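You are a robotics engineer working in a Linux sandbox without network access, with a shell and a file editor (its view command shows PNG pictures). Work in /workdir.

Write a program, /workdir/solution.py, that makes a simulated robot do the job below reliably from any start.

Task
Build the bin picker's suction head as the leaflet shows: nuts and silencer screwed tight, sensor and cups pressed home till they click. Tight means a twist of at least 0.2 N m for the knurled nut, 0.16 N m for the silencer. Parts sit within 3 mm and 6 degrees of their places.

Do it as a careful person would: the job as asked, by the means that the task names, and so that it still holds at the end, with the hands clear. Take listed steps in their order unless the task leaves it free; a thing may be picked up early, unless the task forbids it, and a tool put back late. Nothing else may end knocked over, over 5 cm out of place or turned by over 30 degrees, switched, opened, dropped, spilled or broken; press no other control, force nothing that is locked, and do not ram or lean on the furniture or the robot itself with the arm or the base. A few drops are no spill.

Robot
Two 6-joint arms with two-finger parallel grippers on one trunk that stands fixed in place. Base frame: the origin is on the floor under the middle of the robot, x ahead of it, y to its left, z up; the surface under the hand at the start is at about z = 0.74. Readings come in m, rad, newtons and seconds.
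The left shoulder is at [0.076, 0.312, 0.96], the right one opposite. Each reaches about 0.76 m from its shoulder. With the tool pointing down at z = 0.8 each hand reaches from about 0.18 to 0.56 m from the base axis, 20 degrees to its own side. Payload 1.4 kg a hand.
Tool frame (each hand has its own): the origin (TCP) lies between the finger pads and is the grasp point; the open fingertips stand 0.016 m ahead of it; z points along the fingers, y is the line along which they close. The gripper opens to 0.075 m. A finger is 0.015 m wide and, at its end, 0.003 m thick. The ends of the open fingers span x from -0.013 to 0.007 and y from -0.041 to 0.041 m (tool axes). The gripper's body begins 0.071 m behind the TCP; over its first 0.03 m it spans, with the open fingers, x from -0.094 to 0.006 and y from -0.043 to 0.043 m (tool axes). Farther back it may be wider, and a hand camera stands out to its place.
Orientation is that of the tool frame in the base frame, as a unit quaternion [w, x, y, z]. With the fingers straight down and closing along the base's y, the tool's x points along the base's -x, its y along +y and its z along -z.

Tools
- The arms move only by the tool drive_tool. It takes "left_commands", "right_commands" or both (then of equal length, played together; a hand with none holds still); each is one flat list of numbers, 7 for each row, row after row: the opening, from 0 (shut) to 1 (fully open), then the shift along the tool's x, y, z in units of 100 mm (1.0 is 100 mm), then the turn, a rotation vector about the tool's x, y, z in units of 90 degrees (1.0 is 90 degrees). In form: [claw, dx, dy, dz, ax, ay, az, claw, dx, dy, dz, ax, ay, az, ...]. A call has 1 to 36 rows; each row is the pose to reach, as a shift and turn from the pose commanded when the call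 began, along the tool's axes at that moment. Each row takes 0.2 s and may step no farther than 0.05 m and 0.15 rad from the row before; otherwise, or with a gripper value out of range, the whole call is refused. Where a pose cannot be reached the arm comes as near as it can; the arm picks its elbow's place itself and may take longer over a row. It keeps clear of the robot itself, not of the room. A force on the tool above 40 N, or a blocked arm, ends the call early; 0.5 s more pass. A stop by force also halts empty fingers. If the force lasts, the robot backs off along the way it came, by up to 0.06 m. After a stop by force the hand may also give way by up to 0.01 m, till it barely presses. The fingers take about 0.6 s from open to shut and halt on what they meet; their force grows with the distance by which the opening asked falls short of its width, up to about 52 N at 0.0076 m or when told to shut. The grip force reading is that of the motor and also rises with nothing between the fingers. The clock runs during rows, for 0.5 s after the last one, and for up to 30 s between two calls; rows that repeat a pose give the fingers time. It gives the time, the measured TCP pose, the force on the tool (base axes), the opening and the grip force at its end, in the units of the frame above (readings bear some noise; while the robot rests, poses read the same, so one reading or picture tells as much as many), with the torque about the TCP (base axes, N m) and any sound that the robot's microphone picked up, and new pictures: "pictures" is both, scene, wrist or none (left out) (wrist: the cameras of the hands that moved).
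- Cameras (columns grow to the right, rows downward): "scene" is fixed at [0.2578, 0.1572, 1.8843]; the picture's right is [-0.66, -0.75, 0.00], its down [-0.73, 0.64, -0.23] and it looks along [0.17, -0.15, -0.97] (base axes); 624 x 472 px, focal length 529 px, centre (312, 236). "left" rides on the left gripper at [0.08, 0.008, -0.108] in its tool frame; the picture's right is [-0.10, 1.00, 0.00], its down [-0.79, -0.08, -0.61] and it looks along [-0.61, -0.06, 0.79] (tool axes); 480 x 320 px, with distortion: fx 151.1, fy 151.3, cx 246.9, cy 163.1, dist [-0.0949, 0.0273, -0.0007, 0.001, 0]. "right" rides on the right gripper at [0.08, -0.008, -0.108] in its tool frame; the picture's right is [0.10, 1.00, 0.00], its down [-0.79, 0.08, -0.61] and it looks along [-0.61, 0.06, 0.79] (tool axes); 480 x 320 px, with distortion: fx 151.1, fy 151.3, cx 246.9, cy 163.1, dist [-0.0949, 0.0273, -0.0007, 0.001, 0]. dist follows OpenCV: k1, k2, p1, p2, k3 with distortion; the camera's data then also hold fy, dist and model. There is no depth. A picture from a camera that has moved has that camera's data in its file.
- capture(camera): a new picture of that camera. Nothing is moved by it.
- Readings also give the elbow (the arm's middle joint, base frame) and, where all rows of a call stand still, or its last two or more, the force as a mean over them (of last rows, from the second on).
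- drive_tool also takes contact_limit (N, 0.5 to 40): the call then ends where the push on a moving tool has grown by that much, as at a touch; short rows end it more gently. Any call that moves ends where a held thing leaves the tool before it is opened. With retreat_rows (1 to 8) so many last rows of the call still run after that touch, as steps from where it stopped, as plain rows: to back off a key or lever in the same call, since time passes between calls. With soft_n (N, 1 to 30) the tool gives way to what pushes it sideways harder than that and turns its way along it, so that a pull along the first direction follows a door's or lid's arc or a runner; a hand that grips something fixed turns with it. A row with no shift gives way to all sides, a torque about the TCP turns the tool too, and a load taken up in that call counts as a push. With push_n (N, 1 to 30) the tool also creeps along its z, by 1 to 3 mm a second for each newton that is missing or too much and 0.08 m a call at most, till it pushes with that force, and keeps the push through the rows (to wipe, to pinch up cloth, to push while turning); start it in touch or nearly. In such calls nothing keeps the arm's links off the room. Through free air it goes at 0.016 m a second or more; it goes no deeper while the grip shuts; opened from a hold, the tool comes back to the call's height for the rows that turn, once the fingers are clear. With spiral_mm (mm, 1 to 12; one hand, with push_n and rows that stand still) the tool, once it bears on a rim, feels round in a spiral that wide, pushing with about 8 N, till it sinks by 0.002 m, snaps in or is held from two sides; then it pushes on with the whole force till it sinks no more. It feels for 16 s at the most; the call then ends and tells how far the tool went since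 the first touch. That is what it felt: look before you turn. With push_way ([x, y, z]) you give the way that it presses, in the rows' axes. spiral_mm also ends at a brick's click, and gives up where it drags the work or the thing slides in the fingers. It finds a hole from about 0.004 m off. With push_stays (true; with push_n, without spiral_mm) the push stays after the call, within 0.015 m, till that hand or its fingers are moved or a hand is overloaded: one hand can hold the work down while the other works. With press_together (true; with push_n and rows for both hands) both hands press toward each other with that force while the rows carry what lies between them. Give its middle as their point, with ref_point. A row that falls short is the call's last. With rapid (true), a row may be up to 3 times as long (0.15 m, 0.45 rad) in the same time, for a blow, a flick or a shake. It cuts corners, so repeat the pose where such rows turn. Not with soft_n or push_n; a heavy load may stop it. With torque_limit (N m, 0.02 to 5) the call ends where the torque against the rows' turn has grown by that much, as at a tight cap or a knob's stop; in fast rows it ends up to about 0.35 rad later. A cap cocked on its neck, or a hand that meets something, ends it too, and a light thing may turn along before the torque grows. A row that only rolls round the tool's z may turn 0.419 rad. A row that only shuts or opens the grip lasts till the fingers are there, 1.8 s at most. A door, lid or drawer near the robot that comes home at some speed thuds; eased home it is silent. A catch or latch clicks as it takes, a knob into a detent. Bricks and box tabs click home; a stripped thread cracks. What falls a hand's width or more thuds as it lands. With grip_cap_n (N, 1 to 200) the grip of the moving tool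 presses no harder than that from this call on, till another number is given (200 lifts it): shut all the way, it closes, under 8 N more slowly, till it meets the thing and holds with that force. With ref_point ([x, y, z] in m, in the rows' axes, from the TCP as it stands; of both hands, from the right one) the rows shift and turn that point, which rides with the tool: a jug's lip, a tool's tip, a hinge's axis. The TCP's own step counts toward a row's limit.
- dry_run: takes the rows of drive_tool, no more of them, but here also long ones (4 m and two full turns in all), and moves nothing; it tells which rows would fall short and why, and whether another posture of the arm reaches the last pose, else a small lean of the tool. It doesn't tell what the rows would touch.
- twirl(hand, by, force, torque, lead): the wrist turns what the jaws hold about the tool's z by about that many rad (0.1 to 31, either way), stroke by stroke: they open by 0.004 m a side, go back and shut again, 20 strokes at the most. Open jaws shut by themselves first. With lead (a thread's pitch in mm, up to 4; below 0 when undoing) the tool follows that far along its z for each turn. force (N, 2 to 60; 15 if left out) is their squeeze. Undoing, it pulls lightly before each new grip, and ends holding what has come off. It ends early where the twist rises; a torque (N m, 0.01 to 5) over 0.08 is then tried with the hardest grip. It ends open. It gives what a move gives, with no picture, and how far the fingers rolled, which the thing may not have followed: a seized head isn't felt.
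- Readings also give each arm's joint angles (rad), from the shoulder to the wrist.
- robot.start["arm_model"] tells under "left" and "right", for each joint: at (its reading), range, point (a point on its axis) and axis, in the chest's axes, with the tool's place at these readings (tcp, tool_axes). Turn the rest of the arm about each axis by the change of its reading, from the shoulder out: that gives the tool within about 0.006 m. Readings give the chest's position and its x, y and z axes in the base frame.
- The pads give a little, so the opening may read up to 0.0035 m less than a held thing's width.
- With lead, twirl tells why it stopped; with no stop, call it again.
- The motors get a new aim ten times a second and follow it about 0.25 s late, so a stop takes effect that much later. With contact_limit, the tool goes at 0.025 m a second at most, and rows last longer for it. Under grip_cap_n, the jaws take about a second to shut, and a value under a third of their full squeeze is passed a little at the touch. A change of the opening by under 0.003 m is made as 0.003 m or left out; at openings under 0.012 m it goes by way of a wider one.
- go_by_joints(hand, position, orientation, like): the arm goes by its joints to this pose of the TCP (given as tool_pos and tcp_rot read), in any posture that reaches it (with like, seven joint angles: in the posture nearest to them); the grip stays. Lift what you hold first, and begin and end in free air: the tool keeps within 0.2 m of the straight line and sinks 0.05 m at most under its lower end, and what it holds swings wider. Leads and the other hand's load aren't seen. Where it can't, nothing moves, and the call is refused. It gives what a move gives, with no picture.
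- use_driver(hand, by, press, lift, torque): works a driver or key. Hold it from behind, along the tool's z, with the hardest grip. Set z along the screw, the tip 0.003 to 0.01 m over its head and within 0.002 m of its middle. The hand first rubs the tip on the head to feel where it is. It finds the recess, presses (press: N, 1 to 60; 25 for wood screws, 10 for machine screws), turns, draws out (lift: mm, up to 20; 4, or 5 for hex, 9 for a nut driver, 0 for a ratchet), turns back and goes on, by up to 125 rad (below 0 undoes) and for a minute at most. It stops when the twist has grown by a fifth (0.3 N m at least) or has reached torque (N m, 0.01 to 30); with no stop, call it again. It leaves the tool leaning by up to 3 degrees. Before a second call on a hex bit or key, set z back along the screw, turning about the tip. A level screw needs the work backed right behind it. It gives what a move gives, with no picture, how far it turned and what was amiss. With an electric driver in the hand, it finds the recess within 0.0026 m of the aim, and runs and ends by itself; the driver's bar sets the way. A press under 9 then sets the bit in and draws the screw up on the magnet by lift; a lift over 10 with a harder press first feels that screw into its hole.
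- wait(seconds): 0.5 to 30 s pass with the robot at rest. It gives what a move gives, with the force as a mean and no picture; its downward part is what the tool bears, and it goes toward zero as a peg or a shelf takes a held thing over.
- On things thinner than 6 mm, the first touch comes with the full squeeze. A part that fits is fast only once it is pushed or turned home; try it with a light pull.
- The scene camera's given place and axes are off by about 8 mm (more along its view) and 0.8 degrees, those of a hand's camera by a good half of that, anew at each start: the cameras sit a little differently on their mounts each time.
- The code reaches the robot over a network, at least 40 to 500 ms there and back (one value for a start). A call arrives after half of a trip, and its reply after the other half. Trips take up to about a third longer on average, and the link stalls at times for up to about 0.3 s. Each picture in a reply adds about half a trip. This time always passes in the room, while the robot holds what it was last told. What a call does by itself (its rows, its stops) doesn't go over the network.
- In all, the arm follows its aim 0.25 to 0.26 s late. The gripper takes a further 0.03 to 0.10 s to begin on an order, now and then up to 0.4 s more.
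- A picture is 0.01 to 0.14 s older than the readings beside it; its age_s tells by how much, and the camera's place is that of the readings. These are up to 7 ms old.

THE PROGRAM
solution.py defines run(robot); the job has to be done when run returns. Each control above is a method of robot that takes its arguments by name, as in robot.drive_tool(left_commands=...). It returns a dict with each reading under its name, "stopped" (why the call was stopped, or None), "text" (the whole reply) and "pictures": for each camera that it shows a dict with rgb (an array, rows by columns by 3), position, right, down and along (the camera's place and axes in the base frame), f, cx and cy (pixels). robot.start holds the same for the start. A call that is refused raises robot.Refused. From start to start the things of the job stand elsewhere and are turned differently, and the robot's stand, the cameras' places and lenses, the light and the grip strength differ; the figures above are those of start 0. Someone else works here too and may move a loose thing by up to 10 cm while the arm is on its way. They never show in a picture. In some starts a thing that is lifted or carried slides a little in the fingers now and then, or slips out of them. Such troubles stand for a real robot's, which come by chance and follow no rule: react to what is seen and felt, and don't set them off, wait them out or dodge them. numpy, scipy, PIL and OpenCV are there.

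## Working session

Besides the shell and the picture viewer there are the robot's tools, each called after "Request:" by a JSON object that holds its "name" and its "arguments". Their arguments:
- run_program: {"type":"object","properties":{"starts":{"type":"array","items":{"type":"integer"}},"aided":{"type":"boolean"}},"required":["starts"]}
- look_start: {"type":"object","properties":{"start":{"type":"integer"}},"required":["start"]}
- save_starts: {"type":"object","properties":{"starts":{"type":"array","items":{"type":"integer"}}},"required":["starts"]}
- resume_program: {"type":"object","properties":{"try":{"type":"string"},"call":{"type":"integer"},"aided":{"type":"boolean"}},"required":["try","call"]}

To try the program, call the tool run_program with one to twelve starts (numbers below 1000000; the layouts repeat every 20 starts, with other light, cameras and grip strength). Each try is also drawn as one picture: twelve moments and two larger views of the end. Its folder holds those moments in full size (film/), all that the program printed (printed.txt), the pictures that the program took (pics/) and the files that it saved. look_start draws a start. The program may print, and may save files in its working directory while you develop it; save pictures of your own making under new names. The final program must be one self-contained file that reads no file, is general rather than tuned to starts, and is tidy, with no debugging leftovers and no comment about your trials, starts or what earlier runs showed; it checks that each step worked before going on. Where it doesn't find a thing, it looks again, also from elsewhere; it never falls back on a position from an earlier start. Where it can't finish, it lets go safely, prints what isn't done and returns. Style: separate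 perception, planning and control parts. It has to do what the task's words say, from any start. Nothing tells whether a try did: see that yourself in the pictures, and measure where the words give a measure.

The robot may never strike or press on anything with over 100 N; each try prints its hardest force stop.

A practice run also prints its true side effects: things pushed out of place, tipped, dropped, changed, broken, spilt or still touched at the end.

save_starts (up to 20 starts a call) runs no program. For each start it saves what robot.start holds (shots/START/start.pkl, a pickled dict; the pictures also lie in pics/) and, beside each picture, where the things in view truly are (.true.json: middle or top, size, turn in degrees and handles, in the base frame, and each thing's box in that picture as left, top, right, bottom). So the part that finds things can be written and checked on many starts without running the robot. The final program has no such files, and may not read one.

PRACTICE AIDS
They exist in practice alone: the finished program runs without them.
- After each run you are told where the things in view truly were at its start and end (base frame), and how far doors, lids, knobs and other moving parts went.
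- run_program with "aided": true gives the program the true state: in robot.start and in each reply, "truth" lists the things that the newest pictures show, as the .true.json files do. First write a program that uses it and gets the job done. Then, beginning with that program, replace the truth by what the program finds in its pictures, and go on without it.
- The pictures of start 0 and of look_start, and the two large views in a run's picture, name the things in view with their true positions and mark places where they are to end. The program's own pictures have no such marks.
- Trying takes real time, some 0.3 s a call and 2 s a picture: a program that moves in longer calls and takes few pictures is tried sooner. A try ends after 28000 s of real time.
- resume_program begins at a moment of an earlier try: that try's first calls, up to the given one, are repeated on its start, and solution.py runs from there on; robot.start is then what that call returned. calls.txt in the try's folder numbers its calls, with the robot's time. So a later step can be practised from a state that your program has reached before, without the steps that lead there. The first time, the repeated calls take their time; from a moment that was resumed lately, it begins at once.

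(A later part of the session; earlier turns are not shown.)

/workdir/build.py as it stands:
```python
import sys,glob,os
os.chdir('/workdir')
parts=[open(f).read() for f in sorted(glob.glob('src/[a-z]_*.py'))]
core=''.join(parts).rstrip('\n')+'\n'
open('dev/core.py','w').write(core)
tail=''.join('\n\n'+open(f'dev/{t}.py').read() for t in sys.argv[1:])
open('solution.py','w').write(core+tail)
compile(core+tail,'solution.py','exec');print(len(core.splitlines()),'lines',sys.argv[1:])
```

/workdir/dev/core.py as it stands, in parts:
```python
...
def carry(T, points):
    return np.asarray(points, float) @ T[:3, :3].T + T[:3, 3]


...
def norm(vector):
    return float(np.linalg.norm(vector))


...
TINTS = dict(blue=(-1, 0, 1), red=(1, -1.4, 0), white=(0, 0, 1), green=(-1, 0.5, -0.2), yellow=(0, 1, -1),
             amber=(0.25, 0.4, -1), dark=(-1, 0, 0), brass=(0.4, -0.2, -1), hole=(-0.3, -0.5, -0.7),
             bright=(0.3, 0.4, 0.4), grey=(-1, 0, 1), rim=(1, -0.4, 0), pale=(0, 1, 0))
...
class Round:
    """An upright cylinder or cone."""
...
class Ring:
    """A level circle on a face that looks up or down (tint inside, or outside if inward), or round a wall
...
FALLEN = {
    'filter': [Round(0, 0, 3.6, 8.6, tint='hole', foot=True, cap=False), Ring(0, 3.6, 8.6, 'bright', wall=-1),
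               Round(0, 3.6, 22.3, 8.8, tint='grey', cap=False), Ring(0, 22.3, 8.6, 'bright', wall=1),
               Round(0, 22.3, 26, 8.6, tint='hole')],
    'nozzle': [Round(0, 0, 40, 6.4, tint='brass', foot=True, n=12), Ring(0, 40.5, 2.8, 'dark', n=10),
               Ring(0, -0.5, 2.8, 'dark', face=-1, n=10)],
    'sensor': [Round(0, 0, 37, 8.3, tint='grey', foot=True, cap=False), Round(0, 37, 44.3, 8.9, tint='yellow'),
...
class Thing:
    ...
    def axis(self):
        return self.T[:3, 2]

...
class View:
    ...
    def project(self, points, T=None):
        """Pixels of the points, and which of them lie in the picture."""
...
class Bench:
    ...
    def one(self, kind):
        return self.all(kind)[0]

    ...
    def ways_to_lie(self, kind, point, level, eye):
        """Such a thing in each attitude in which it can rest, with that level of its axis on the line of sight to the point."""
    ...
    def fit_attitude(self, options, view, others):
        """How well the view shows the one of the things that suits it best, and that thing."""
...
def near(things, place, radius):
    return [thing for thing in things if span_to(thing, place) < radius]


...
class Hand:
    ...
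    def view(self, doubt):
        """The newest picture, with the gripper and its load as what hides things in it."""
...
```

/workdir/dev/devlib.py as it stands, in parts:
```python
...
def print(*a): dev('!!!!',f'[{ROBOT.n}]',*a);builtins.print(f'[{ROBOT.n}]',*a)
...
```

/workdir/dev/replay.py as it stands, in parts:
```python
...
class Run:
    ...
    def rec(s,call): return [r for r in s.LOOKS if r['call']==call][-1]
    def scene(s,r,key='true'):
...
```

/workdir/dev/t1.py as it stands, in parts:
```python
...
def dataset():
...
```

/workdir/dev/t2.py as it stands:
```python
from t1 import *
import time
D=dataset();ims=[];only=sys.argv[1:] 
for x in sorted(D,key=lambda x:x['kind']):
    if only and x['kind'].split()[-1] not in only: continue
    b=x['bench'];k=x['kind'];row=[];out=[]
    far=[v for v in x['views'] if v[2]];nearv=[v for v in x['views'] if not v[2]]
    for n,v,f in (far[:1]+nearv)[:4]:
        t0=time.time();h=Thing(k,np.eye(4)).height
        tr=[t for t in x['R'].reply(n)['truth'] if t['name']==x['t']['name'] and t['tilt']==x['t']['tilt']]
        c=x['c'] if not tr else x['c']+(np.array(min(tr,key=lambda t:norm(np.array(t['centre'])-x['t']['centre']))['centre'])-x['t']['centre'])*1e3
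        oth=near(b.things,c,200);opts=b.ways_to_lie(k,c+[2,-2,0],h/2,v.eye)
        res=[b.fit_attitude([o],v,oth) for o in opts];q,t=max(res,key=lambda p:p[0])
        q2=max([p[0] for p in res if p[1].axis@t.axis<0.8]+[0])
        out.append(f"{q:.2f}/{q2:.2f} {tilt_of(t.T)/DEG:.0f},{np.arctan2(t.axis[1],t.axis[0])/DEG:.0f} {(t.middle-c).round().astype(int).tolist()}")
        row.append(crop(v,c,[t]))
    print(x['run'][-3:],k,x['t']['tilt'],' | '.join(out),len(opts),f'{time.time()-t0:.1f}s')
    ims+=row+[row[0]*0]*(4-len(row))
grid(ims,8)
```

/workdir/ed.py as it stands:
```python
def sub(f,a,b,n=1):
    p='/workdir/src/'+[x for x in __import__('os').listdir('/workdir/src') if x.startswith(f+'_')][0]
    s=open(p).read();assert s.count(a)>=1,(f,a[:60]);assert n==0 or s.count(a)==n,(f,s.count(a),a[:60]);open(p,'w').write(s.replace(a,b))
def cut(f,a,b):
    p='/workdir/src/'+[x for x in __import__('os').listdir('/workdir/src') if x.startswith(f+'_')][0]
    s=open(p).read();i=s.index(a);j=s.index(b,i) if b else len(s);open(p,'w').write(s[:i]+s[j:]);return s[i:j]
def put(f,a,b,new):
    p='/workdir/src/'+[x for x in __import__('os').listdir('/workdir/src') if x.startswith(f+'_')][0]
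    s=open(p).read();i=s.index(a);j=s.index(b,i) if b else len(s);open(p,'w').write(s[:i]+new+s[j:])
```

View /workdir/v/c.png

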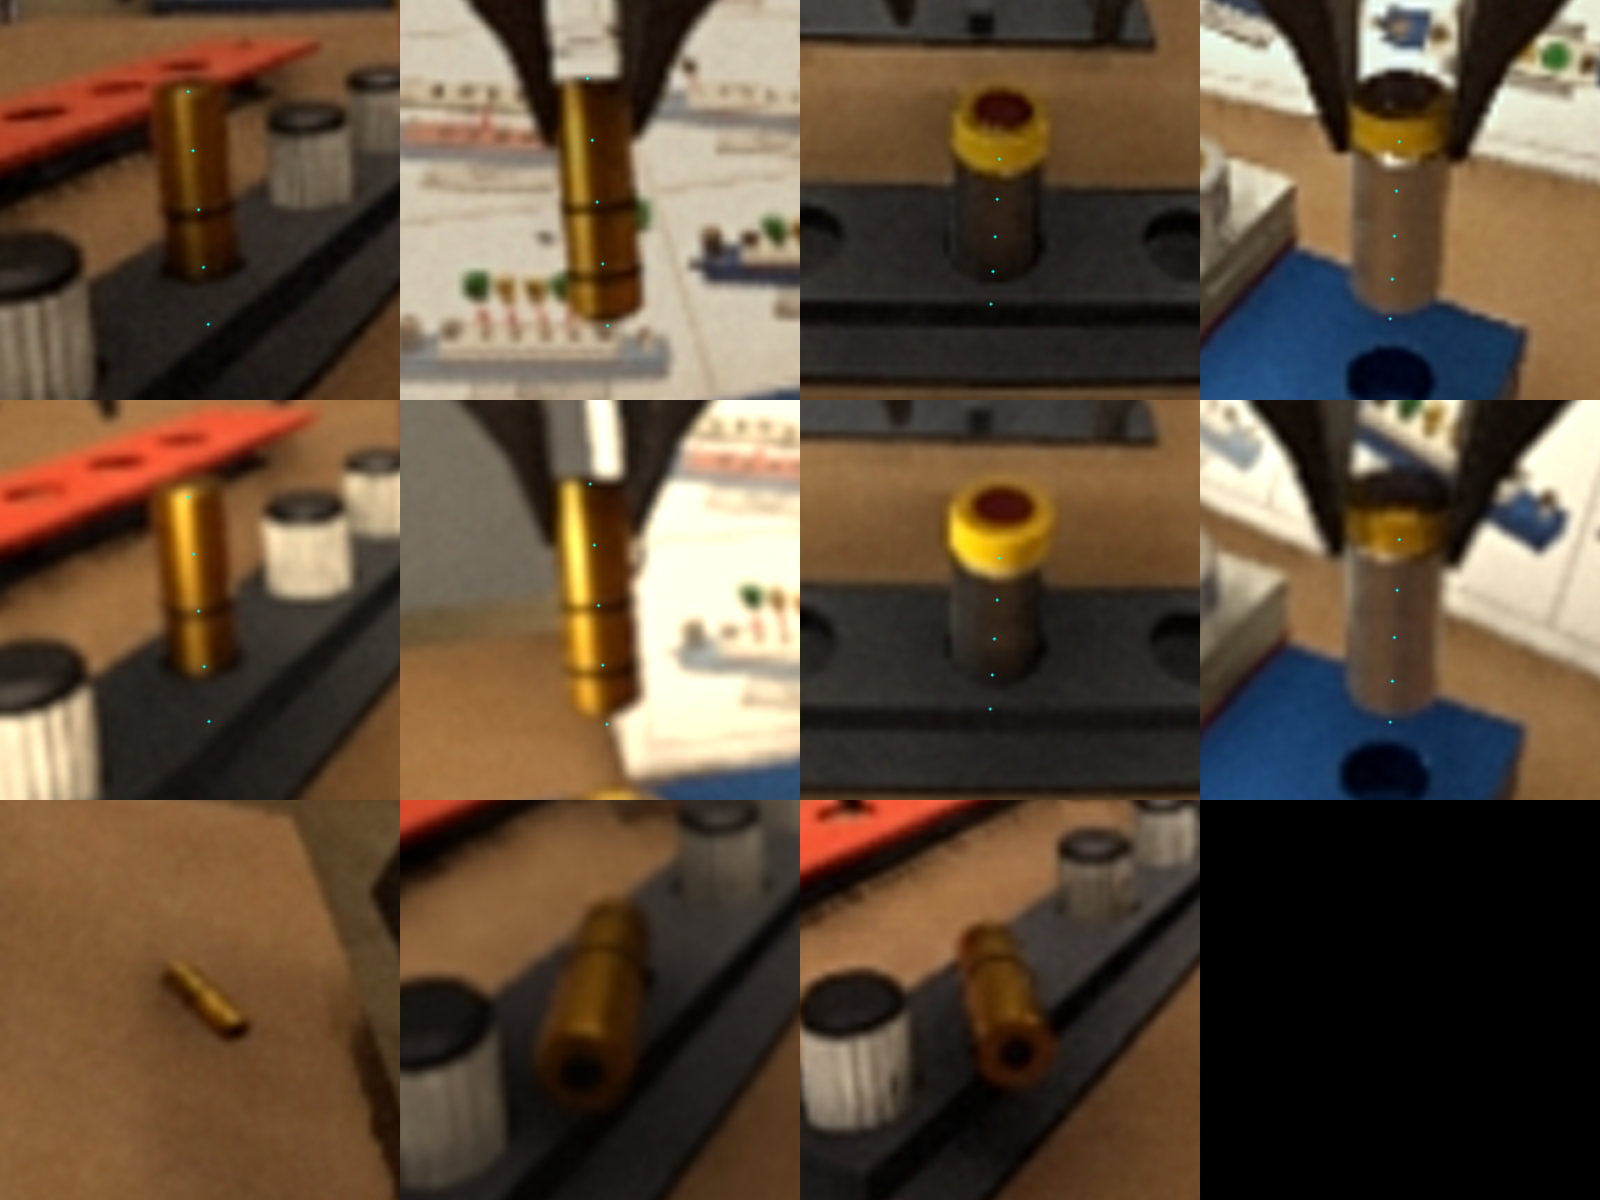

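```bash
cd /workdir; python3 - <<'EOF'
import sys; sys.path.insert(0,'/workdir')
from ed import *
sub('b',"""               Ring(0, -0.5, 2.8, 'dark', face=-1, n=10)],""","""               Ring(0, -0.5, 2.8, 'dark', face=-1, n=10), *[Ring(0, 8.6 + 0.9 * way, 6.5, 'dark', wall=way) for way in (-1, 1)]],""")
EOF
python3 build.py; cd dev; export OMP_NUM_THREADS=1 OPENBLAS_NUM_THREADS=1; python3 t2.py nozzle; cat > t4.py <<'EOF'
from t1 import *
import core
D=[x for x in dataset() if x['kind']=='sensor']
R=Run('041_start126');V=[]
for n in range(327,340):
    try: r=R.rec(n)
    except IndexError: continue
    b,h,l=R.scene(r)
    if r['true'] is not r['pred'] and norm(h.true[:3,3]-[500,-349,757])<300: V.append((n,h.view((0,)*6),True))
c=carry(b.one('rack').T,(500-476,-349+285,17));D.append(dict(run='126',kind='sensor',c=c,views=V[:5],bench=b))
TINTS['steel']=(-1,0,1.6);TINTS['steel2']=(-1.5,0,2.5);TINTS['g2']=(-2,0,2);TINTS['g3']=(-2,1,1.5)
for tint in('grey','white','hole','steel','steel2','g2','g3'):
  for r in(8,8.6):
    FALLEN['sensor'][0]=Round(0,0,37,r,tint=tint,foot=True,cap=False);Q=[];E=[]
    for x in D:
        b=x['bench'];c=x['c'];ax=[]
        for n,v,f in x['views']:
            if not v.project(np.array([c]))[1][0] or norm(v.eye-c)>330: continue
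            oth=near(b.things,c,200);res=[b.fit_attitude([o],v,oth) for o in b.ways_to_lie('sensor',c+[2,-2,0],22,v.eye)];q,t=max(res,key=lambda p:p[0])
            Q.append((q,q-max([p[0] for p in res if p[1].axis@t.axis<0.9]+[0])));ax.append(t.axis)
        m=np.median(ax,axis=0);m/=norm(m);E+=[np.degrees(np.arccos(min(a@m,1))) for a in ax]
    print(tint,r,len(Q),np.percentile(Q,[10,50],axis=0).T.round(2).tolist(),np.percentile(E,[50,75,90,100]))
EOF
python3 t4.py
```

```text
1831 lines []
120 nozzle 90 0.67/0.63 91,-63 [-3, 0, 0] 14 0.2s
122 nozzle 90 0.67/0.61 91,-63 [-1, 0, 1] | 0.67/0.56 88,118 [0, -1, 1] 24 0.3s
123 nozzle 90 0.66/0.61 104,-169 [-1, -2, 0] 24 0.3s
127 nozzle 90 0.74/0.70 87,131 [-1, 0, 1] | 0.69/0.62 88,131 [-1, 0, 1] 32 0.4s
grey 8 19 [[0.43, 0.53], [0.05, 0.21]] [1.6 4.1 6.1 10.0]
grey 8.6 19 [[0.42, 0.55], [0.04, 0.19]] [2.3 7.2 9.5 23.7]
white 8 19 [[0.47, 0.56], [0.07, 0.21]] [1.9 5.2 10.6 17.4]
white 8.6 19 [[0.45, 0.57], [0.09, 0.21]] [1.5 4.2 11.0 40.6]
hole 8 19 [[0.43, 0.56], [0.02, 0.1]] [5.4 11.7 24.5 156.4]
hole 8.6 19 [[0.43, 0.52], [0.02, 0.11]] [6.3 10.2 18.6 177.0]
steel 8 19 [[0.48, 0.58], [0.04, 0.23]] [2.1 7.2 12.5 54.4]
steel 8.6 19 [[0.44, 0.55], [0.02, 0.19]] [1.8 3.5 12.2 122.5]
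steel2 8 19 [[0.5, 0.62], [0.02, 0.22]] [1.4 4.9 13.8 45.7]
steel2 8.6 19 [[0.48, 0.62], [0.05, 0.23]] [1.6 3.9 6.4 11.7]
g2 8 19 [[0.46, 0.57], [0.03, 0.15]] [1.6 2.4 13.0 177.7]
g2 8.6 19 [[0.46, 0.57], [0.06, 0.16]] [2.0 5.5 9.4 12.0]
g3 8 19 [[0.49, 0.6], [0.07, 0.21]] [1.4 3.4 15.6 54.4]
g3 8.6 19 [[0.46, 0.6], [0.04, 0.18]] [2.6 3.9 10.9 30.9]
```

```bash
cd /workdir && ls src dev && wc -l src/*.py && cat src/g_job.py
```

```text
dev:
F.pkl
S0.pkl
S1.pkl
S1b.pkl
S2.pkl
a.py
an2.py
an3.py
an4.py
ba.py
ba2.py
base0.py
cache
core.py
crop.py
devlib.py
f1.py
f2.py
fing.py
fing2.py
fit0.py
g1.py
g2.py
g3.py
g4.py
g9.py
geo.py
j1.py
k1.py
kcal.py
kcal2.py
l1.py
m1.py
model0.py
n1.py
n2.py
n3.py
n4.py
n5.py
nuts.pkl
o1
o2
p1.py
p2.py
p3.py
p4.py
p5.py
p6.py
q1.py
r1.py
replay.py
s1.py
s10.py
s11.py
s2.py
s3.py
s4.py
s5.pkl
s5.py
s6.py
s7.py
s8.py
s9.py
sc.py
sl.py
sl2.py
sl3.py
summ.py
t1.py
t2.py
t3.py
t4.py
t5.py
t6.py
t7.py
tours.py
truth0.pkl
truth1.pkl
truth10.pkl
truth11.pkl
truth12.pkl
truth13.pkl
truth14.pkl
truth15.pkl
truth16.pkl
truth17.pkl
truth18.pkl
truth19.pkl
truth2.pkl
truth3.pkl
truth4.pkl
truth5.pkl
truth6.pkl
truth7.pkl
truth8.pkl
truth9.pkl
x1.py
x10.py
x11.py
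x12.py
x13.py
x14.py
x15.py
x16.py
x17.py
x18.py
x2.py
x20.py
x3.py
x4.py
x5.py
x6.py
x7.py
x8.py
x9.py

src:
a_geometry.py
b_models.py
c_tracking.py
d_bench.py
e_planning.py
f_control.py
g_job.py
  106 src/a_geometry.py
  258 src/b_models.py
  267 src/c_tracking.py
  226 src/d_bench.py
  287 src/e_planning.py
  128 src/f_control.py
  559 src/g_job.py
 1831 total
# ======================================================================================
# The job
# ======================================================================================

class Part:
    """How a kind of thing is held and fitted.

    The jaws pinch it at a height over its foot, where it has a width, with a squeeze under which it may give.
    Its foot meets the hole or pin at the height mouth on the manifold, is led in by depth and ends at the
    height seat. A screwed thing is tight at the twist (N m).
    """

    def __init__(self, pinch, width, squeeze, weight, mouth=None, depth=None, seat=None, finish=None, twist=0.0, give=0.0):
        self.pinch, self.width, self.squeeze, self.weight, self.give = pinch, width, squeeze, weight, give
        self.mouth, self.depth, self.seat, self.finish, self.twist = mouth, depth, seat, finish, twist

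    def fills(self, opening):
        return -4.2 - self.give < opening - self.width < 1.8


PARTS = {
    'nozzle': Part(36, 13, 200, 0.3, PORT_TOP, 6, DECK - 16, 'drop'),
    'filter': Part(24, 18, 25, 0.0, DECK, 5, DECK - 16, 'drop'),
    'gasket': Part(-1, 19, 200, 0.5, STUD_TOP, 19, DECK, 'drop'),
    'plate': Part(22.5, 49, 200, 2.5, STUD_TOP, 26, DECK + 4, 'drop'),
    'nut': Part(13, 28, 200, 0.2, STUD_TOP, 2, DECK + 20, 'screw', 0.2),
    'upturned nut': Part(9.5, 28, 200, 0.2),
    'lying nut': Part(13.8, 28, 200, 0.2, give=12),
    'silencer': Part(31, 32, 200, 0.2, PORT_TOP, 1.2, DECK, 'screw', 0.16),
    'sensor': Part(40, 18, 200, 0.3, DECK, 5, DECK - 16, 'press'),
    'small cup': Part(32, 27, 25, 0.0, DECK + 34, 5, DECK + 24, 'press', give=11),
    'large cup': Part(32, 36, 25, 0.0, DECK + 34, 5, DECK + 24, 'press', give=14),
}
PITCH = 1.25
LEAFLET = [('nozzle', PORT), *[('filter', y) for y in POCKETS[::-1]], ('gasket', 0), ('plate', 0),
           *[('nut', y) for y in STUDS[::-1]], ('silencer', PORT), ('sensor', SOCKET),
           ('small cup', -20), ('small cup', 20), ('large cup', -60), ('large cup', 60)]
# Where a thing is tried in turn, along the hand's heading and across it, from where its hole should be.
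PECKS = ((0, 0), (0, 0), (1.3, 0), (-1.3, 0), (2.6, 0), (-2.6, 0), (0.6, 1.1), (-0.6, -1.1), (-0.6, 1.1), (0.6, -1.1),
         (3.9, 0), (-3.9, 0), (2, 1.1), (-2, -1.1), (-2, 1.1), (2, -1.1))
# Places to look from with the left hand (the right one mirrors them): x, y, and heading, lean and roll in degrees.
STATIONS = ((435, 100, -20, 18), (450, 320, 0, 18))
MORE_STATIONS = ((685, 210, -8, 40, 75), (545, 160, -25, 30), (340, 140, -20, 0), (400, 440, 20, 15))


class Way:
    """A plan for one hand to move a thing: its cost, the grasp, and the lean and headings at the far end."""

    def __init__(self, hand, cost, grasp, lean=None, headings=None):
        self.hand, self.cost, self.grasp, self.lean, self.headings = hand, cost, grasp, lean, headings

    @property
    def heading(self):
        return None if self.headings is None else np.mean(self.headings)


class Job:
    EASY = 9.0      # the cost up to which a plan is taken without weighing others
    HARD = 120.0    # the cost beyond which it is not tried

    def __init__(self, robot):
        self.robot = robot
        self.hands = [Hand(robot, 'left'), Hand(robot, 'right')]
        self.bench = Bench()
        self.to_do = list(LEAFLET)

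    def on_manifold(self, y, z):
        return self.bench.one('manifold').T @ pose((0, y, z))

    def other_hand(self, hand):
        return self.hands[hand is self.hands[0]]

    def hand_near(self, place):
        return min(self.hands, key=lambda hand: norm(hand.arm.base - place))

    # ---- moving ----------------------------------------------------------------------

    def station(self, hand, x, y, heading, lean, roll=0):
        side = np.sign(hand.arm.base[1])
        axes = tool_axes(side * heading * DEG, lean * DEG) @ rot(UP * side * roll * DEG)
        return within_reach(hand.arm, pose((x, side * y, TABLE + 210), axes))

    def park(self, hand):
        goal = self.station(hand, 340, 420, 10, 15)
        if norm(hand.true[:3, 3] - goal[:3, 3]) > 50:
            self.move(hand, goal, picture=False)

    def move(self, hand, goal, opening=None, picture=True):
        """Up, over the things and down to the goal."""
        points = hand_points(opening or hand.width, hand.load, hand.grip)
        start = within_reach(hand.arm, shifted(hand.true, UP * 16 * (hand.true[2, 3] < TABLE + 150)), 0.03)
        way = route(hand.arm, start, goal, points, self.bench.others(hand.load))
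        legs = [Leg(T, opening=opening, step=25 if hand.load else 45) for T in way[:-1]]
        hand.travel([Leg(start, step=8), *legs, Leg(goal, opening=opening, step=20, rest=1)], picture)

    def go(self, hand, goal, opening=None):
        self.park(self.other_hand(hand))
        self.move(hand, goal, opening)

    def settle(self, hand, goal, look, within, tries):
        """Moves to the goal (a function, as looks refine it) till the camera shows the hand there."""
        for _ in range(tries):
            hand.travel([Leg(goal(), step=6, rest=1)], picture=True)
            look()
            off = difference(hand.true, goal())
            if norm(off[:2]) < within[0] and abs(off[2]) < within[1] and norm(off[3:]) < 1.2 * DEG:
                return

    # ---- looking ---------------------------------------------------------------------

    def survey(self):
        """Calibrates both hand cameras and maps the bench."""
        views, pictures = {}, {}
        for hand in self.hands:
            self.move(hand, self.station(hand, 340, 420, 10, 15), Hand.FULL)
            hand.gain = table_gain([hand.view((0,) * 6)])
            pictures[hand] = [hand.picture]
            hand.mount = fit_mount(pictures[hand], hand.mount, hand.width, hand.gain)
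        for stations in (STATIONS, MORE_STATIONS):
            for hand in self.hands:
                for station in stations:
                    self.go(hand, self.station(hand, *station))
                    views[hand.view((8, 8, 8, 0.05, 0.05, 0.05))] = hand
                    pictures[hand].append(hand.picture)
                hand.mount = fit_mount(pictures[hand], hand.mount, hand.width, hand.gain)
            placed = self.bench.survey(list(views))
            if self.bench.mapped():
                break
        else:
            raise Trouble('the manifold, the rack and the tray are not all to be seen')
        for view in placed:
            views[view].seen_at(view)
        self.search()

    def search(self, place=None):
        """Looks from one station after another, first over the place, till nothing is missing."""
        stations = [(hand, self.station(hand, *station)) for station in (*MORE_STATIONS[:1], *STATIONS, *MORE_STATIONS[1:])
                    for hand in self.hands]
        if place is not None:
            hand = self.hand_near(place)
            heading = hand.arm.bearing(place)
            over = pose(np.r_[place[:2], TABLE + 170] - rot(UP * heading)[:, 0] * 40, tool_axes(heading, 20 * DEG))
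            stations = [(hand, within_reach(hand.arm, over))] + sorted(stations, key=lambda pair: norm(pair[1][:3, 3] - place))
        views = []
        for hand, T in stations:
            if not self.bench.missing():
                return
            self.go(hand, T, Hand.FULL)
            if self.bench.look(hand):
                views = views[-2:] + [self.bench.last_view]
                self.bench.seek(views)
        if self.bench.missing():
            raise Trouble(f"the {' and the '.join(self.bench.missing())} cannot be found")

    def lose(self, thing, why):
        self.bench.things.remove(thing)
        raise Lost(f'the {thing.kind} {why}', thing.place)

    def sight(self, hand, thing, doubt):
        """Locates a standing thing afresh. Returns how well it showed; one that is hidden is taken on trust."""
        if self.bench.hides(hand, thing):
            return float(bool(self.bench.look(hand)))
        floor = thing.place[2]
        shown = self.bench.look(hand, {thing: (doubt, doubt, 0.8, 0, 0, doubt * (0.006 * thing.long + 0.06 * thing.lying))}).get(thing, 0)
        thing.T = shifted(thing.T, UP * (floor - thing.place[2]))
        return shown

    def look_with_load(self, hand):
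        """Locates the hand, and its load, which may have slid in the fingers."""
        self.bench.look(hand)
        doubt = (2, 0.3, 2, 0.02, 0.04, 0.02) if hand.load.long else (0.2, 0.2, 1.5, 0, 0.005, 0)
        shown, grip = self.bench.inspect_load(hand, doubt)
        for slide in (3, 6, 9, -3) if shown < 0.8 else ():
            other = self.bench.inspect_load(hand, doubt, slide)
            if other[0] > shown + 0.05:
                shown, grip = other
        if shown < 0.3:
            other = self.bench.inspect_load(hand, (3, 0.5, 6, 0.02, 0.15, 0.02), reaches=(12, 8, 5, 3, 2, 1.5))
            if other[0] > 0.65:
                shown, grip = other
        if shown > 0.3:
            hand.grip = grip
            hand.put(hand.true)
        return shown

    # ---- choosing a way --------------------------------------------------------------

    def plan_way(self, hand, thing, foot, screwed=False):
        part, obstacles = PARTS[thing.stance], self.bench.others(thing)
        if thing.long:
            obstacles = [other for other in obstacles if other.kind != 'filter']
            return Way(hand, *plan_long_transfer(hand.arm, thing, foot, UP * part.pinch, part.width + 16, obstacles))
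        source, target = thing.place + UP * part.pinch, foot[:3, 3] + UP * part.pinch
        if screwed:
            return Way(hand, *plan_screwing(hand.arm, source, target, part.width + 13, obstacles))
        return Way(hand, *plan_transfer(hand.arm, source, target, (part.width + 13, part.width + 8), obstacles))

    def best_way(self, thing, foot, screwed=False):
        return min((self.plan_way(hand, thing, foot, screwed) for hand in self.hands), key=lambda way: way.cost)

    def free_spot(self, thing):
        """A clear place on the table that both hands reach."""
        def cost(spot):
            crowding = sum(max(90 - span_to(other, spot), 0) for other in self.bench.others(thing))
            return norm(spot[:2] - (400, 0)) + 4 * crowding
        return pose(min((np.array([x, y, TABLE]) for x in range(340, 470, 15) for y in range(-150, 151, 15)), key=cost))

    # ---- taking and leaving ----------------------------------------------------------

    def approach(self, way, thing):
        """Brings the open jaws round the thing."""
        if way.cost > self.HARD:
            raise Trouble(f'the {thing.kind} is out of reach')
        hand, relative = way.hand, inverse(thing.T) @ way.grasp
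        self.go(hand, shifted(way.grasp, UP * 30), PARTS[thing.kind].width + (16 if thing.long else 13))
        shown = 0 if thing.long else self.sight(hand, thing, 1.2)
        if shown < 0.5:
            shown = self.sight(hand, thing, 4)
        if thing.kind == 'nut' and not thing.fitted and self.bench.rests_otherwise(hand, thing, shown):
            raise Trouble(f'from near by it shows as {thing.stance}')
        if shown < 0.3:
            self.lose(thing, 'is not where it was')
        self.settle(hand, lambda: thing.T @ relative, lambda: self.sight(hand, thing, 0.6), (1.7, 1.8), 4)

    def pick(self, way, thing):
        hand, part = way.hand, PARTS[thing.stance]
        self.approach(way, thing)
        hand.follow([Leg(opening=0, rest=3)], picture=True, grip_cap_n=part.squeeze)
        self.sight(hand, thing, 2 if thing.long else 0.5)
        if not part.fills(hand.width):
            if self.bench.hides(hand, thing):
                self.lose(thing, 'is not between the jaws')
            raise Trouble(f'the jaws closed to {hand.width:.0f} mm on the {thing.kind}')
        grip = inverse(hand.true) @ thing.T
        pinch = carry(grip, (0, 0, part.pinch))
        hand.hold(thing, twisted(grip, np.r_[0, -pinch[1], 0, np.cross(grip[:3, 2], grip[:3, 2] * [1, 0, 1])], pinch), part.weight)
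        thing.rest = thing.T

    def holding_at(self, hand, foot, heading=None):
        """The tool's pose that puts the load's foot at a pose; a round load may be turned to the heading."""
        T = foot @ inverse(hand.grip)
        return T if heading is None else turned(T, wrap(heading - yaw_of(T)), foot[:3, 3])

    def release(self, hand, room):
        """Eases off, opens the jaws and lifts the hand clear."""
        width = max(hand.width, PARTS[hand.load.kind].width - 1.5) if hand.load else hand.width
        hand.let_go()
        hand.follow([Leg(hand.true, step=15, rest=1), Leg(opening=width + room, rest=2),
                     Leg(shifted(hand.true, UP * 28), step=10, rest=1)], picture=True)

    def set_down(self, hand, foot, heading):
        thing = hand.load
        self.go(hand, self.holding_at(hand, shifted(foot, UP * 20), heading))
        self.look_with_load(hand)
        self.settle(hand, lambda: self.holding_at(hand, shifted(foot, UP * 6), heading), lambda: self.look_with_load(hand), (3, 3), 2)
        hand.follow([Leg(self.holding_at(hand, foot, heading), -UP, step=2.5, rest=1)])
        self.leave_at(hand, foot, 16 if thing.long else 20)

    def leave_at(self, hand, foot, room):
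        thing = hand.load
        thing.T = foot
        self.release(hand, room)
        if self.sight(hand, thing, 4) < 0.3:
            self.lose(thing, 'does not stand where it was set down')

    def tip_over(self, nut):
        """Takes the nut with the hand leaning forward and sets it down leaning back, which gives it a quarter turn."""
        part, obstacles = PARTS[nut.stance], self.bench.others(nut)
        source, opening = nut.place + UP * part.pinch, part.width + 13
        way = min((Way(hand, *plan_tipping_grasp(hand.arm, nut, source, opening, obstacles)) for hand in self.hands),
                  key=lambda way: way.cost)
        hand, (spot, heading) = way.hand, plan_tipping_spot(way.hand.arm, source, opening, obstacles)
        self.pick(way, nut)
        stance, T = resting(nut, pinching(spot, heading, LEAN_BACK) @ hand.grip, spot)
        place = spot + UP * (13.8 if stance == 'lying nut' else 9.5)
        sweep = [Leg(pinching(place + UP * 30, heading, lean)) for lean in np.linspace(LEAN_FORWARD, LEAN_BACK, 7)]
        self.go(hand, sweep[0].goal)
        self.bench.look(hand)
        hand.travel([*sweep[1:], Leg(pinching(place + UP * 10, heading, LEAN_BACK), step=6, rest=1)])
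        hand.follow([Leg(pinching(place, heading, LEAN_BACK), -2 * UP, step=2.5, rest=1)])
        nut.lay(stance, T)
        self.release(hand, 14)
        hand.travel([*sweep[::-1], Leg(rest=1)], picture=True)
        self.bench.rests_otherwise(hand, nut, self.sight(hand, nut, 4))

    def stand_up(self, nut):
        for _ in range(4):
            self.tip_over(nut)
            if nut.upright:
                return
        raise Trouble('the nut does not stand up')

    def draw_out(self, thing, heading, foot):
        """Reaches over the manifold, looking on the way down, and slides the thing along the table to the foot."""
        def plan():
            return Way(hand, *plan_reach_over(hand.arm, thing.place + UP * part.pinch, heading, opening, self.bench.others(thing)))

        def above(height):
            return within_reach(hand.arm, shifted(plan().grasp, UP * height), 0.08)

        hand, part = self.hand_near(thing.place), PARTS[thing.stance]
        opening = part.width + 13
        self.go(hand, above(95), opening)
        self.bench.look(hand)
        self.settle(hand, lambda: above(65), lambda: self.bench.look(hand), (4, 4), 2)
        self.pick(plan(), thing)
        hand.follow([Leg(shifted(hand.true, foot[:3, 3] + UP - thing.place), step=5, rest=1)], picture=True)
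        self.bench.look(hand)
        self.leave_at(hand, pose(np.r_[thing.place[:2], TABLE]), 10)

    def clear_behind(self):
        """Brings out what stands behind the manifold, before more parts on it bar the way."""
        manifold = self.bench.one('manifold').T
        across = manifold if manifold[0, 0] > 0 else turned(manifold, np.pi, manifold[:3, 3])
        for thing in [thing for thing in self.bench.things if not (thing.long or thing.fitted)]:
            x, y, _ = carry(inverse(across), thing.place)
            if x > 25 and abs(y) < 192:
                spot = self.free_spot(thing)
                way = self.best_way(thing, spot)
                if way.cost < self.EASY:
                    self.pick(way, thing)
                    self.set_down(way.hand, spot, way.heading)
                elif x < 75:
                    self.draw_out(thing, yaw_of(across), across @ pose((x, np.copysign(205, y), 0)))

    def fetch(self, thing, foot, screwed):
        """Takes the thing with a hand that can bring it to the foot; the other hand may first move it nearer."""
        if not thing.upright:
            self.stand_up(thing)
        way = self.best_way(thing, foot, screwed)
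        if way.cost > self.EASY and not thing.long:
            spot = self.free_spot(thing)
            first, start = self.best_way(thing, spot), thing.T
            thing.T = spot
            second, thing.T = self.best_way(thing, foot, screwed), start
            if max(first.cost, second.cost) < way.cost - 3:
                self.pick(first, thing)
                self.set_down(first.hand, spot, first.heading)
                way = self.best_way(thing, foot, screwed)
        self.pick(way, thing)
        return way

    # ---- fitting ---------------------------------------------------------------------

    def enter(self, hand, mouth, heading, wanted):
        """Brings the load's foot depth below the mouth (a pose) of its hole or pin, pecking till it finds it."""
        def at(height):
            return self.holding_at(hand, shifted(mouth, UP * height + aside), heading)

        def sunk():
            self.look_with_load(hand)
            return mouth[2, 3] - hand.load.place[2]

        aside, push = np.zeros(3), -UP * (2 if hand.load.long else 2.5)
        self.go(hand, at(20))
        self.look_with_load(hand)
        for along, across in PECKS:
            aside = rot(UP * yaw_of(hand.true)) @ (along, across, 0)
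            self.settle(hand, lambda: at(6), lambda: self.look_with_load(hand), (1.05, 4), 4)
            hand.follow([Leg(at(-1), step=2.5), Leg(at(-2), push, step=4, rest=1)], picture=True)
            reached, depth = sunk(), min(wanted, 10)
            if min(1.2, depth / 2) < reached < depth - 1:
                hand.follow([Leg(at(-depth), push, step=4, rest=1)], picture=True)
                reached = sunk()
            if reached > min(depth - 1, 7):
                return
            hand.follow([Leg(shifted(hand.true, UP * 14), step=6)])
        raise Trouble(f'the {hand.load.kind} does not go in')

    def lower(self, hand, mouth, depth):
        """Lowers a long load along its pins, no farther than leaves the fingers room to open."""
        def at(depth):
            return self.holding_at(hand, shifted(mouth, -UP * depth))

        points, others = np.r_[gripper_points(hand.width), gripper_points(hand.width + 14)], self.bench.others(hand.load)
        while gaps(carry(at(depth), points), near(others, mouth[:3, 3], 100)).min() < 7:
            depth -= 0.5
        self.settle(hand, lambda: at(depth), lambda: self.look_with_load(hand), (4, 1.8), 3)

    def press_home(self, hand, seat, heading):
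        """Gives the held thing short pushes, each firmer than the last, till it clicks."""
        clicks, T = hand.clicks, self.holding_at(hand, seat, heading)
        push = 0.15 * rot(UP * yaw_of(T))[:, 0] - UP
        for force in (20, 23, 26, 29):
            ease_off = Leg(T, 2 * push, step=25, rest=1)
            try:
                hand.follow([Leg(T, 3 * push, step=8), Leg(T, force * push, step=25, rest=1), ease_off], picture=True)
            except Stopped:
                hand.follow([ease_off], picture=True)
            self.bench.look(hand)
            if hand.clicks > clicks:
                return
        raise Trouble(f'the {hand.load.kind} does not click home')

    def start_thread(self, way, seat):
        """Gives the held thing, which stands on its thread, a first turn, from which on it counts as fitted."""
        hand, thing = way.hand, way.hand.load
        place = np.r_[seat[:2, 3], carry(hand.true, PINCH)[2]]
        hand.follow(turning(place, way.lean, way.heading, way.headings[1], -UP * 2.5), picture=True, grip_cap_n=35)
        self.bench.look(hand)
        hand.let_go()
        thing.T, thing.fitted = pose(np.r_[seat[:2, 3], thing.place[2]]), True

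    def screw_down(self, way, thing, seat):
        """Turns the thing between the jaws stroke by stroke till it is tight."""
        hand, part, (first, last) = way.hand, PARTS[thing.kind], way.headings
        place = seat[:3, 3] + UP * (part.pinch + 1)

        def go_back(heading, look):
            hand.follow([Leg(hand.true), Leg(opening=part.width + 11, rest=1),
                         *turning(place, way.lean, yaw_of(hand.true), heading)], picture=look)
            if look:
                self.bench.look(hand, {thing: (0, 0, 3, 0, 0, 0)})

        drags = []
        for stroke in range(45):
            go_back(first, stroke % 4 == 0)
            # Fingers that turn on round a seated thing roll off it, so near the seat they turn in pieces.
            pieces = 1 if thing.place[2] > seat[2, 3] + 2.2 else int(np.ceil((first - last) / (15 * DEG)))
            headings, legs = np.linspace(first, last, pieces + 1), [Leg(opening=0, rest=3)]
            for start, end in zip(headings, headings[1:]):
                hand.follow(legs + turning(place, way.lean, start, end, -UP * 2 * (stroke < 5)), grip_cap_n=35)
                if not part.fills(hand.width):
                    self.lose(thing, 'has come off its thread')
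                thing.T = shifted(thing.T, -UP * min(PITCH * (start - end) / (2 * np.pi), thing.place[2] - seat[2, 3]))
                legs, drags = [], drags + [hand.moment[2]]
                drag = max(np.median(drags), 0) if len(drags) > 2 else 0.05
                if hand.moment[2] > drag + 0.12:
                    go_back(way.heading + 20 * DEG, True)
                    if self.tighten(way, place, drag, part):
                        return
                    break
        raise Trouble(f'the {thing.kind} does not get tight')

    def tighten(self, way, place, drag, part):
        """Turns on in small steps with the hardest grip. Returns whether the twist beyond the drag is enough."""
        hand, wanted, twists, headings = way.hand, part.twist, [], way.heading + np.arange(20, -21, -4) * DEG
        hand.follow([Leg(opening=0, rest=3)], grip_cap_n=200)
        for start, end in zip(headings, headings[1:]):
            hand.follow(turning(place, way.lean, start, end))
            twists.append(hand.moment[2] - drag)
            if twists[-1] > wanted + 0.15 or (len(twists) > 2 and min(twists[-3:]) > wanted + 0.05):
                return part.fills(hand.width)
        return False

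    def check_seat(self, hand, thing, seat):
        """Makes sure from the picture that the thing which the hand has just left sits at its seat."""
        doubt = (0.6, 0.6, 3, 0.01, 0.01, 0.005) if thing.long else (0.4, 0.4, 3, 0, 0, 0)
        shown = []
        for rise in (0, 35):
            if rise:
                hand.follow([Leg(within_reach(hand.arm, shifted(hand.true, UP * rise)), step=20, rest=1)], picture=True)
            thing.T = seat
            shown.append(self.bench.look(hand, {thing: doubt}).get(thing, 0) > 0.4)
            if shown[-1] and thing.place[2] < seat[2, 3] + 2.2:
                thing.T, thing.fitted = pose(np.r_[thing.place[:2], seat[2, 3]], rot(UP * yaw_of(thing.T))), True
                return
        if all(shown) and PARTS[thing.kind].finish != 'press':
            raise Trouble(f'the {thing.kind} stands too high')
        if not thing.fitted:
            self.lose(thing, 'does not sit in its place')
        thing.T = seat

    def choose(self, kind, y):
        """The thing for a place: the one that is there already, else the one that lies on the same side."""
        there = near(self.bench.all(kind), self.on_manifold(y, DECK)[:3, 3], 8)
        places = sorted(place for other, place in self.to_do if other == kind)
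        loose = sorted((thing for thing in self.bench.all(kind) if not thing.fitted), key=lambda thing: thing.place[1])
        return there[0] if there else loose[places.index(y)]

    def fit_part(self, kind, y):
        part, thing = PARTS[kind], self.choose(kind, y)
        seat, mouth = self.on_manifold(y, part.seat), self.on_manifold(y, part.mouth)
        if thing.fitted and part.finish != 'screw':
            return
        if thing.fitted:
            way = self.best_way(thing, seat, True)
            self.approach(way, thing)
        else:
            way = self.fetch(thing, shifted(mouth, -UP * (part.depth + 1)) if part.finish == 'drop' else seat, part.finish == 'screw')
            self.enter(way.hand, mouth, way.heading, part.depth)
        hand, clicks = way.hand, way.hand.clicks
        if thing.long:
            self.lower(hand, mouth, part.depth)
        elif part.finish == 'press':
            self.press_home(hand, seat, way.heading)
            thing.fitted = True
        elif part.finish == 'screw':
            if not thing.fitted:
                self.start_thread(way, seat)
            self.screw_down(way, thing, seat)
        self.release(hand, 14 if thing.long else 10)
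        if part.finish == 'press' and hand.clicks <= clicks:
            self.lose(thing, 'has popped off again')
        self.check_seat(hand, thing, seat)

    # ---- the whole -------------------------------------------------------------------

    def free(self, hand):
        """Sets down what the hand holds. Returns the place over which it has let a thing slip, if it has."""
        thing = hand.load
        if hand.emptied:
            self.bench.things.remove(thing)
            self.bench.dropped.add(thing.kind)
            hand.let_go()
            return thing.place
        if thing and not thing.fitted:
            hand.travel([Leg(within_reach(hand.arm, shifted(hand.true, UP * 25), 0.03), step=6, rest=1)])
            self.set_down(hand, thing.rest if thing.long else self.free_spot(thing), None if thing.long else yaw_of(hand.true))
        elif thing or hand.opening == 0:
            self.release(hand, 12)
        return None

    def recover(self, place=None):
        """Frees the hands and finds again what has gone astray."""
        for hand in self.hands:
            slipped = self.free(hand)
            place = place if slipped is None else slipped
        self.search(place)

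    def build(self):
        setbacks, place = 0, None
        while self.to_do:
            try:
                if not self.bench.mapped():
                    self.survey()
                elif setbacks:
                    self.recover(place)
                self.clear_behind()
                self.fit_part(*self.to_do[0])
                self.to_do.pop(0)
                setbacks = 0
            except (Trouble, self.robot.Refused) as trouble:
                setbacks, place = setbacks + 1, getattr(trouble, 'place', None)
                if setbacks > 9:
                    raise
                print(f'Trying again, as {trouble}.')

    def withdraw(self):
        """Lets go of whatever is still held and takes the hands clear."""
        for hand in self.hands:
            for step in (self.free, self.free, self.park, self.park):
                try:
                    step(hand)
                except (Trouble, self.robot.Refused) as trouble:
                    print(f'While withdrawing, {trouble}.')


def run(robot):
    job = Job(robot)
    try:
        job.build()
    except Exception as error:
        print(f'Stopped, as {error}.')
    job.withdraw()
    if job.to_do:
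        print('Not done:', ', '.join(f'{kind} at {y} mm along the manifold' for kind, y in job.to_do))
    else:
        print('The suction head is built.')
```

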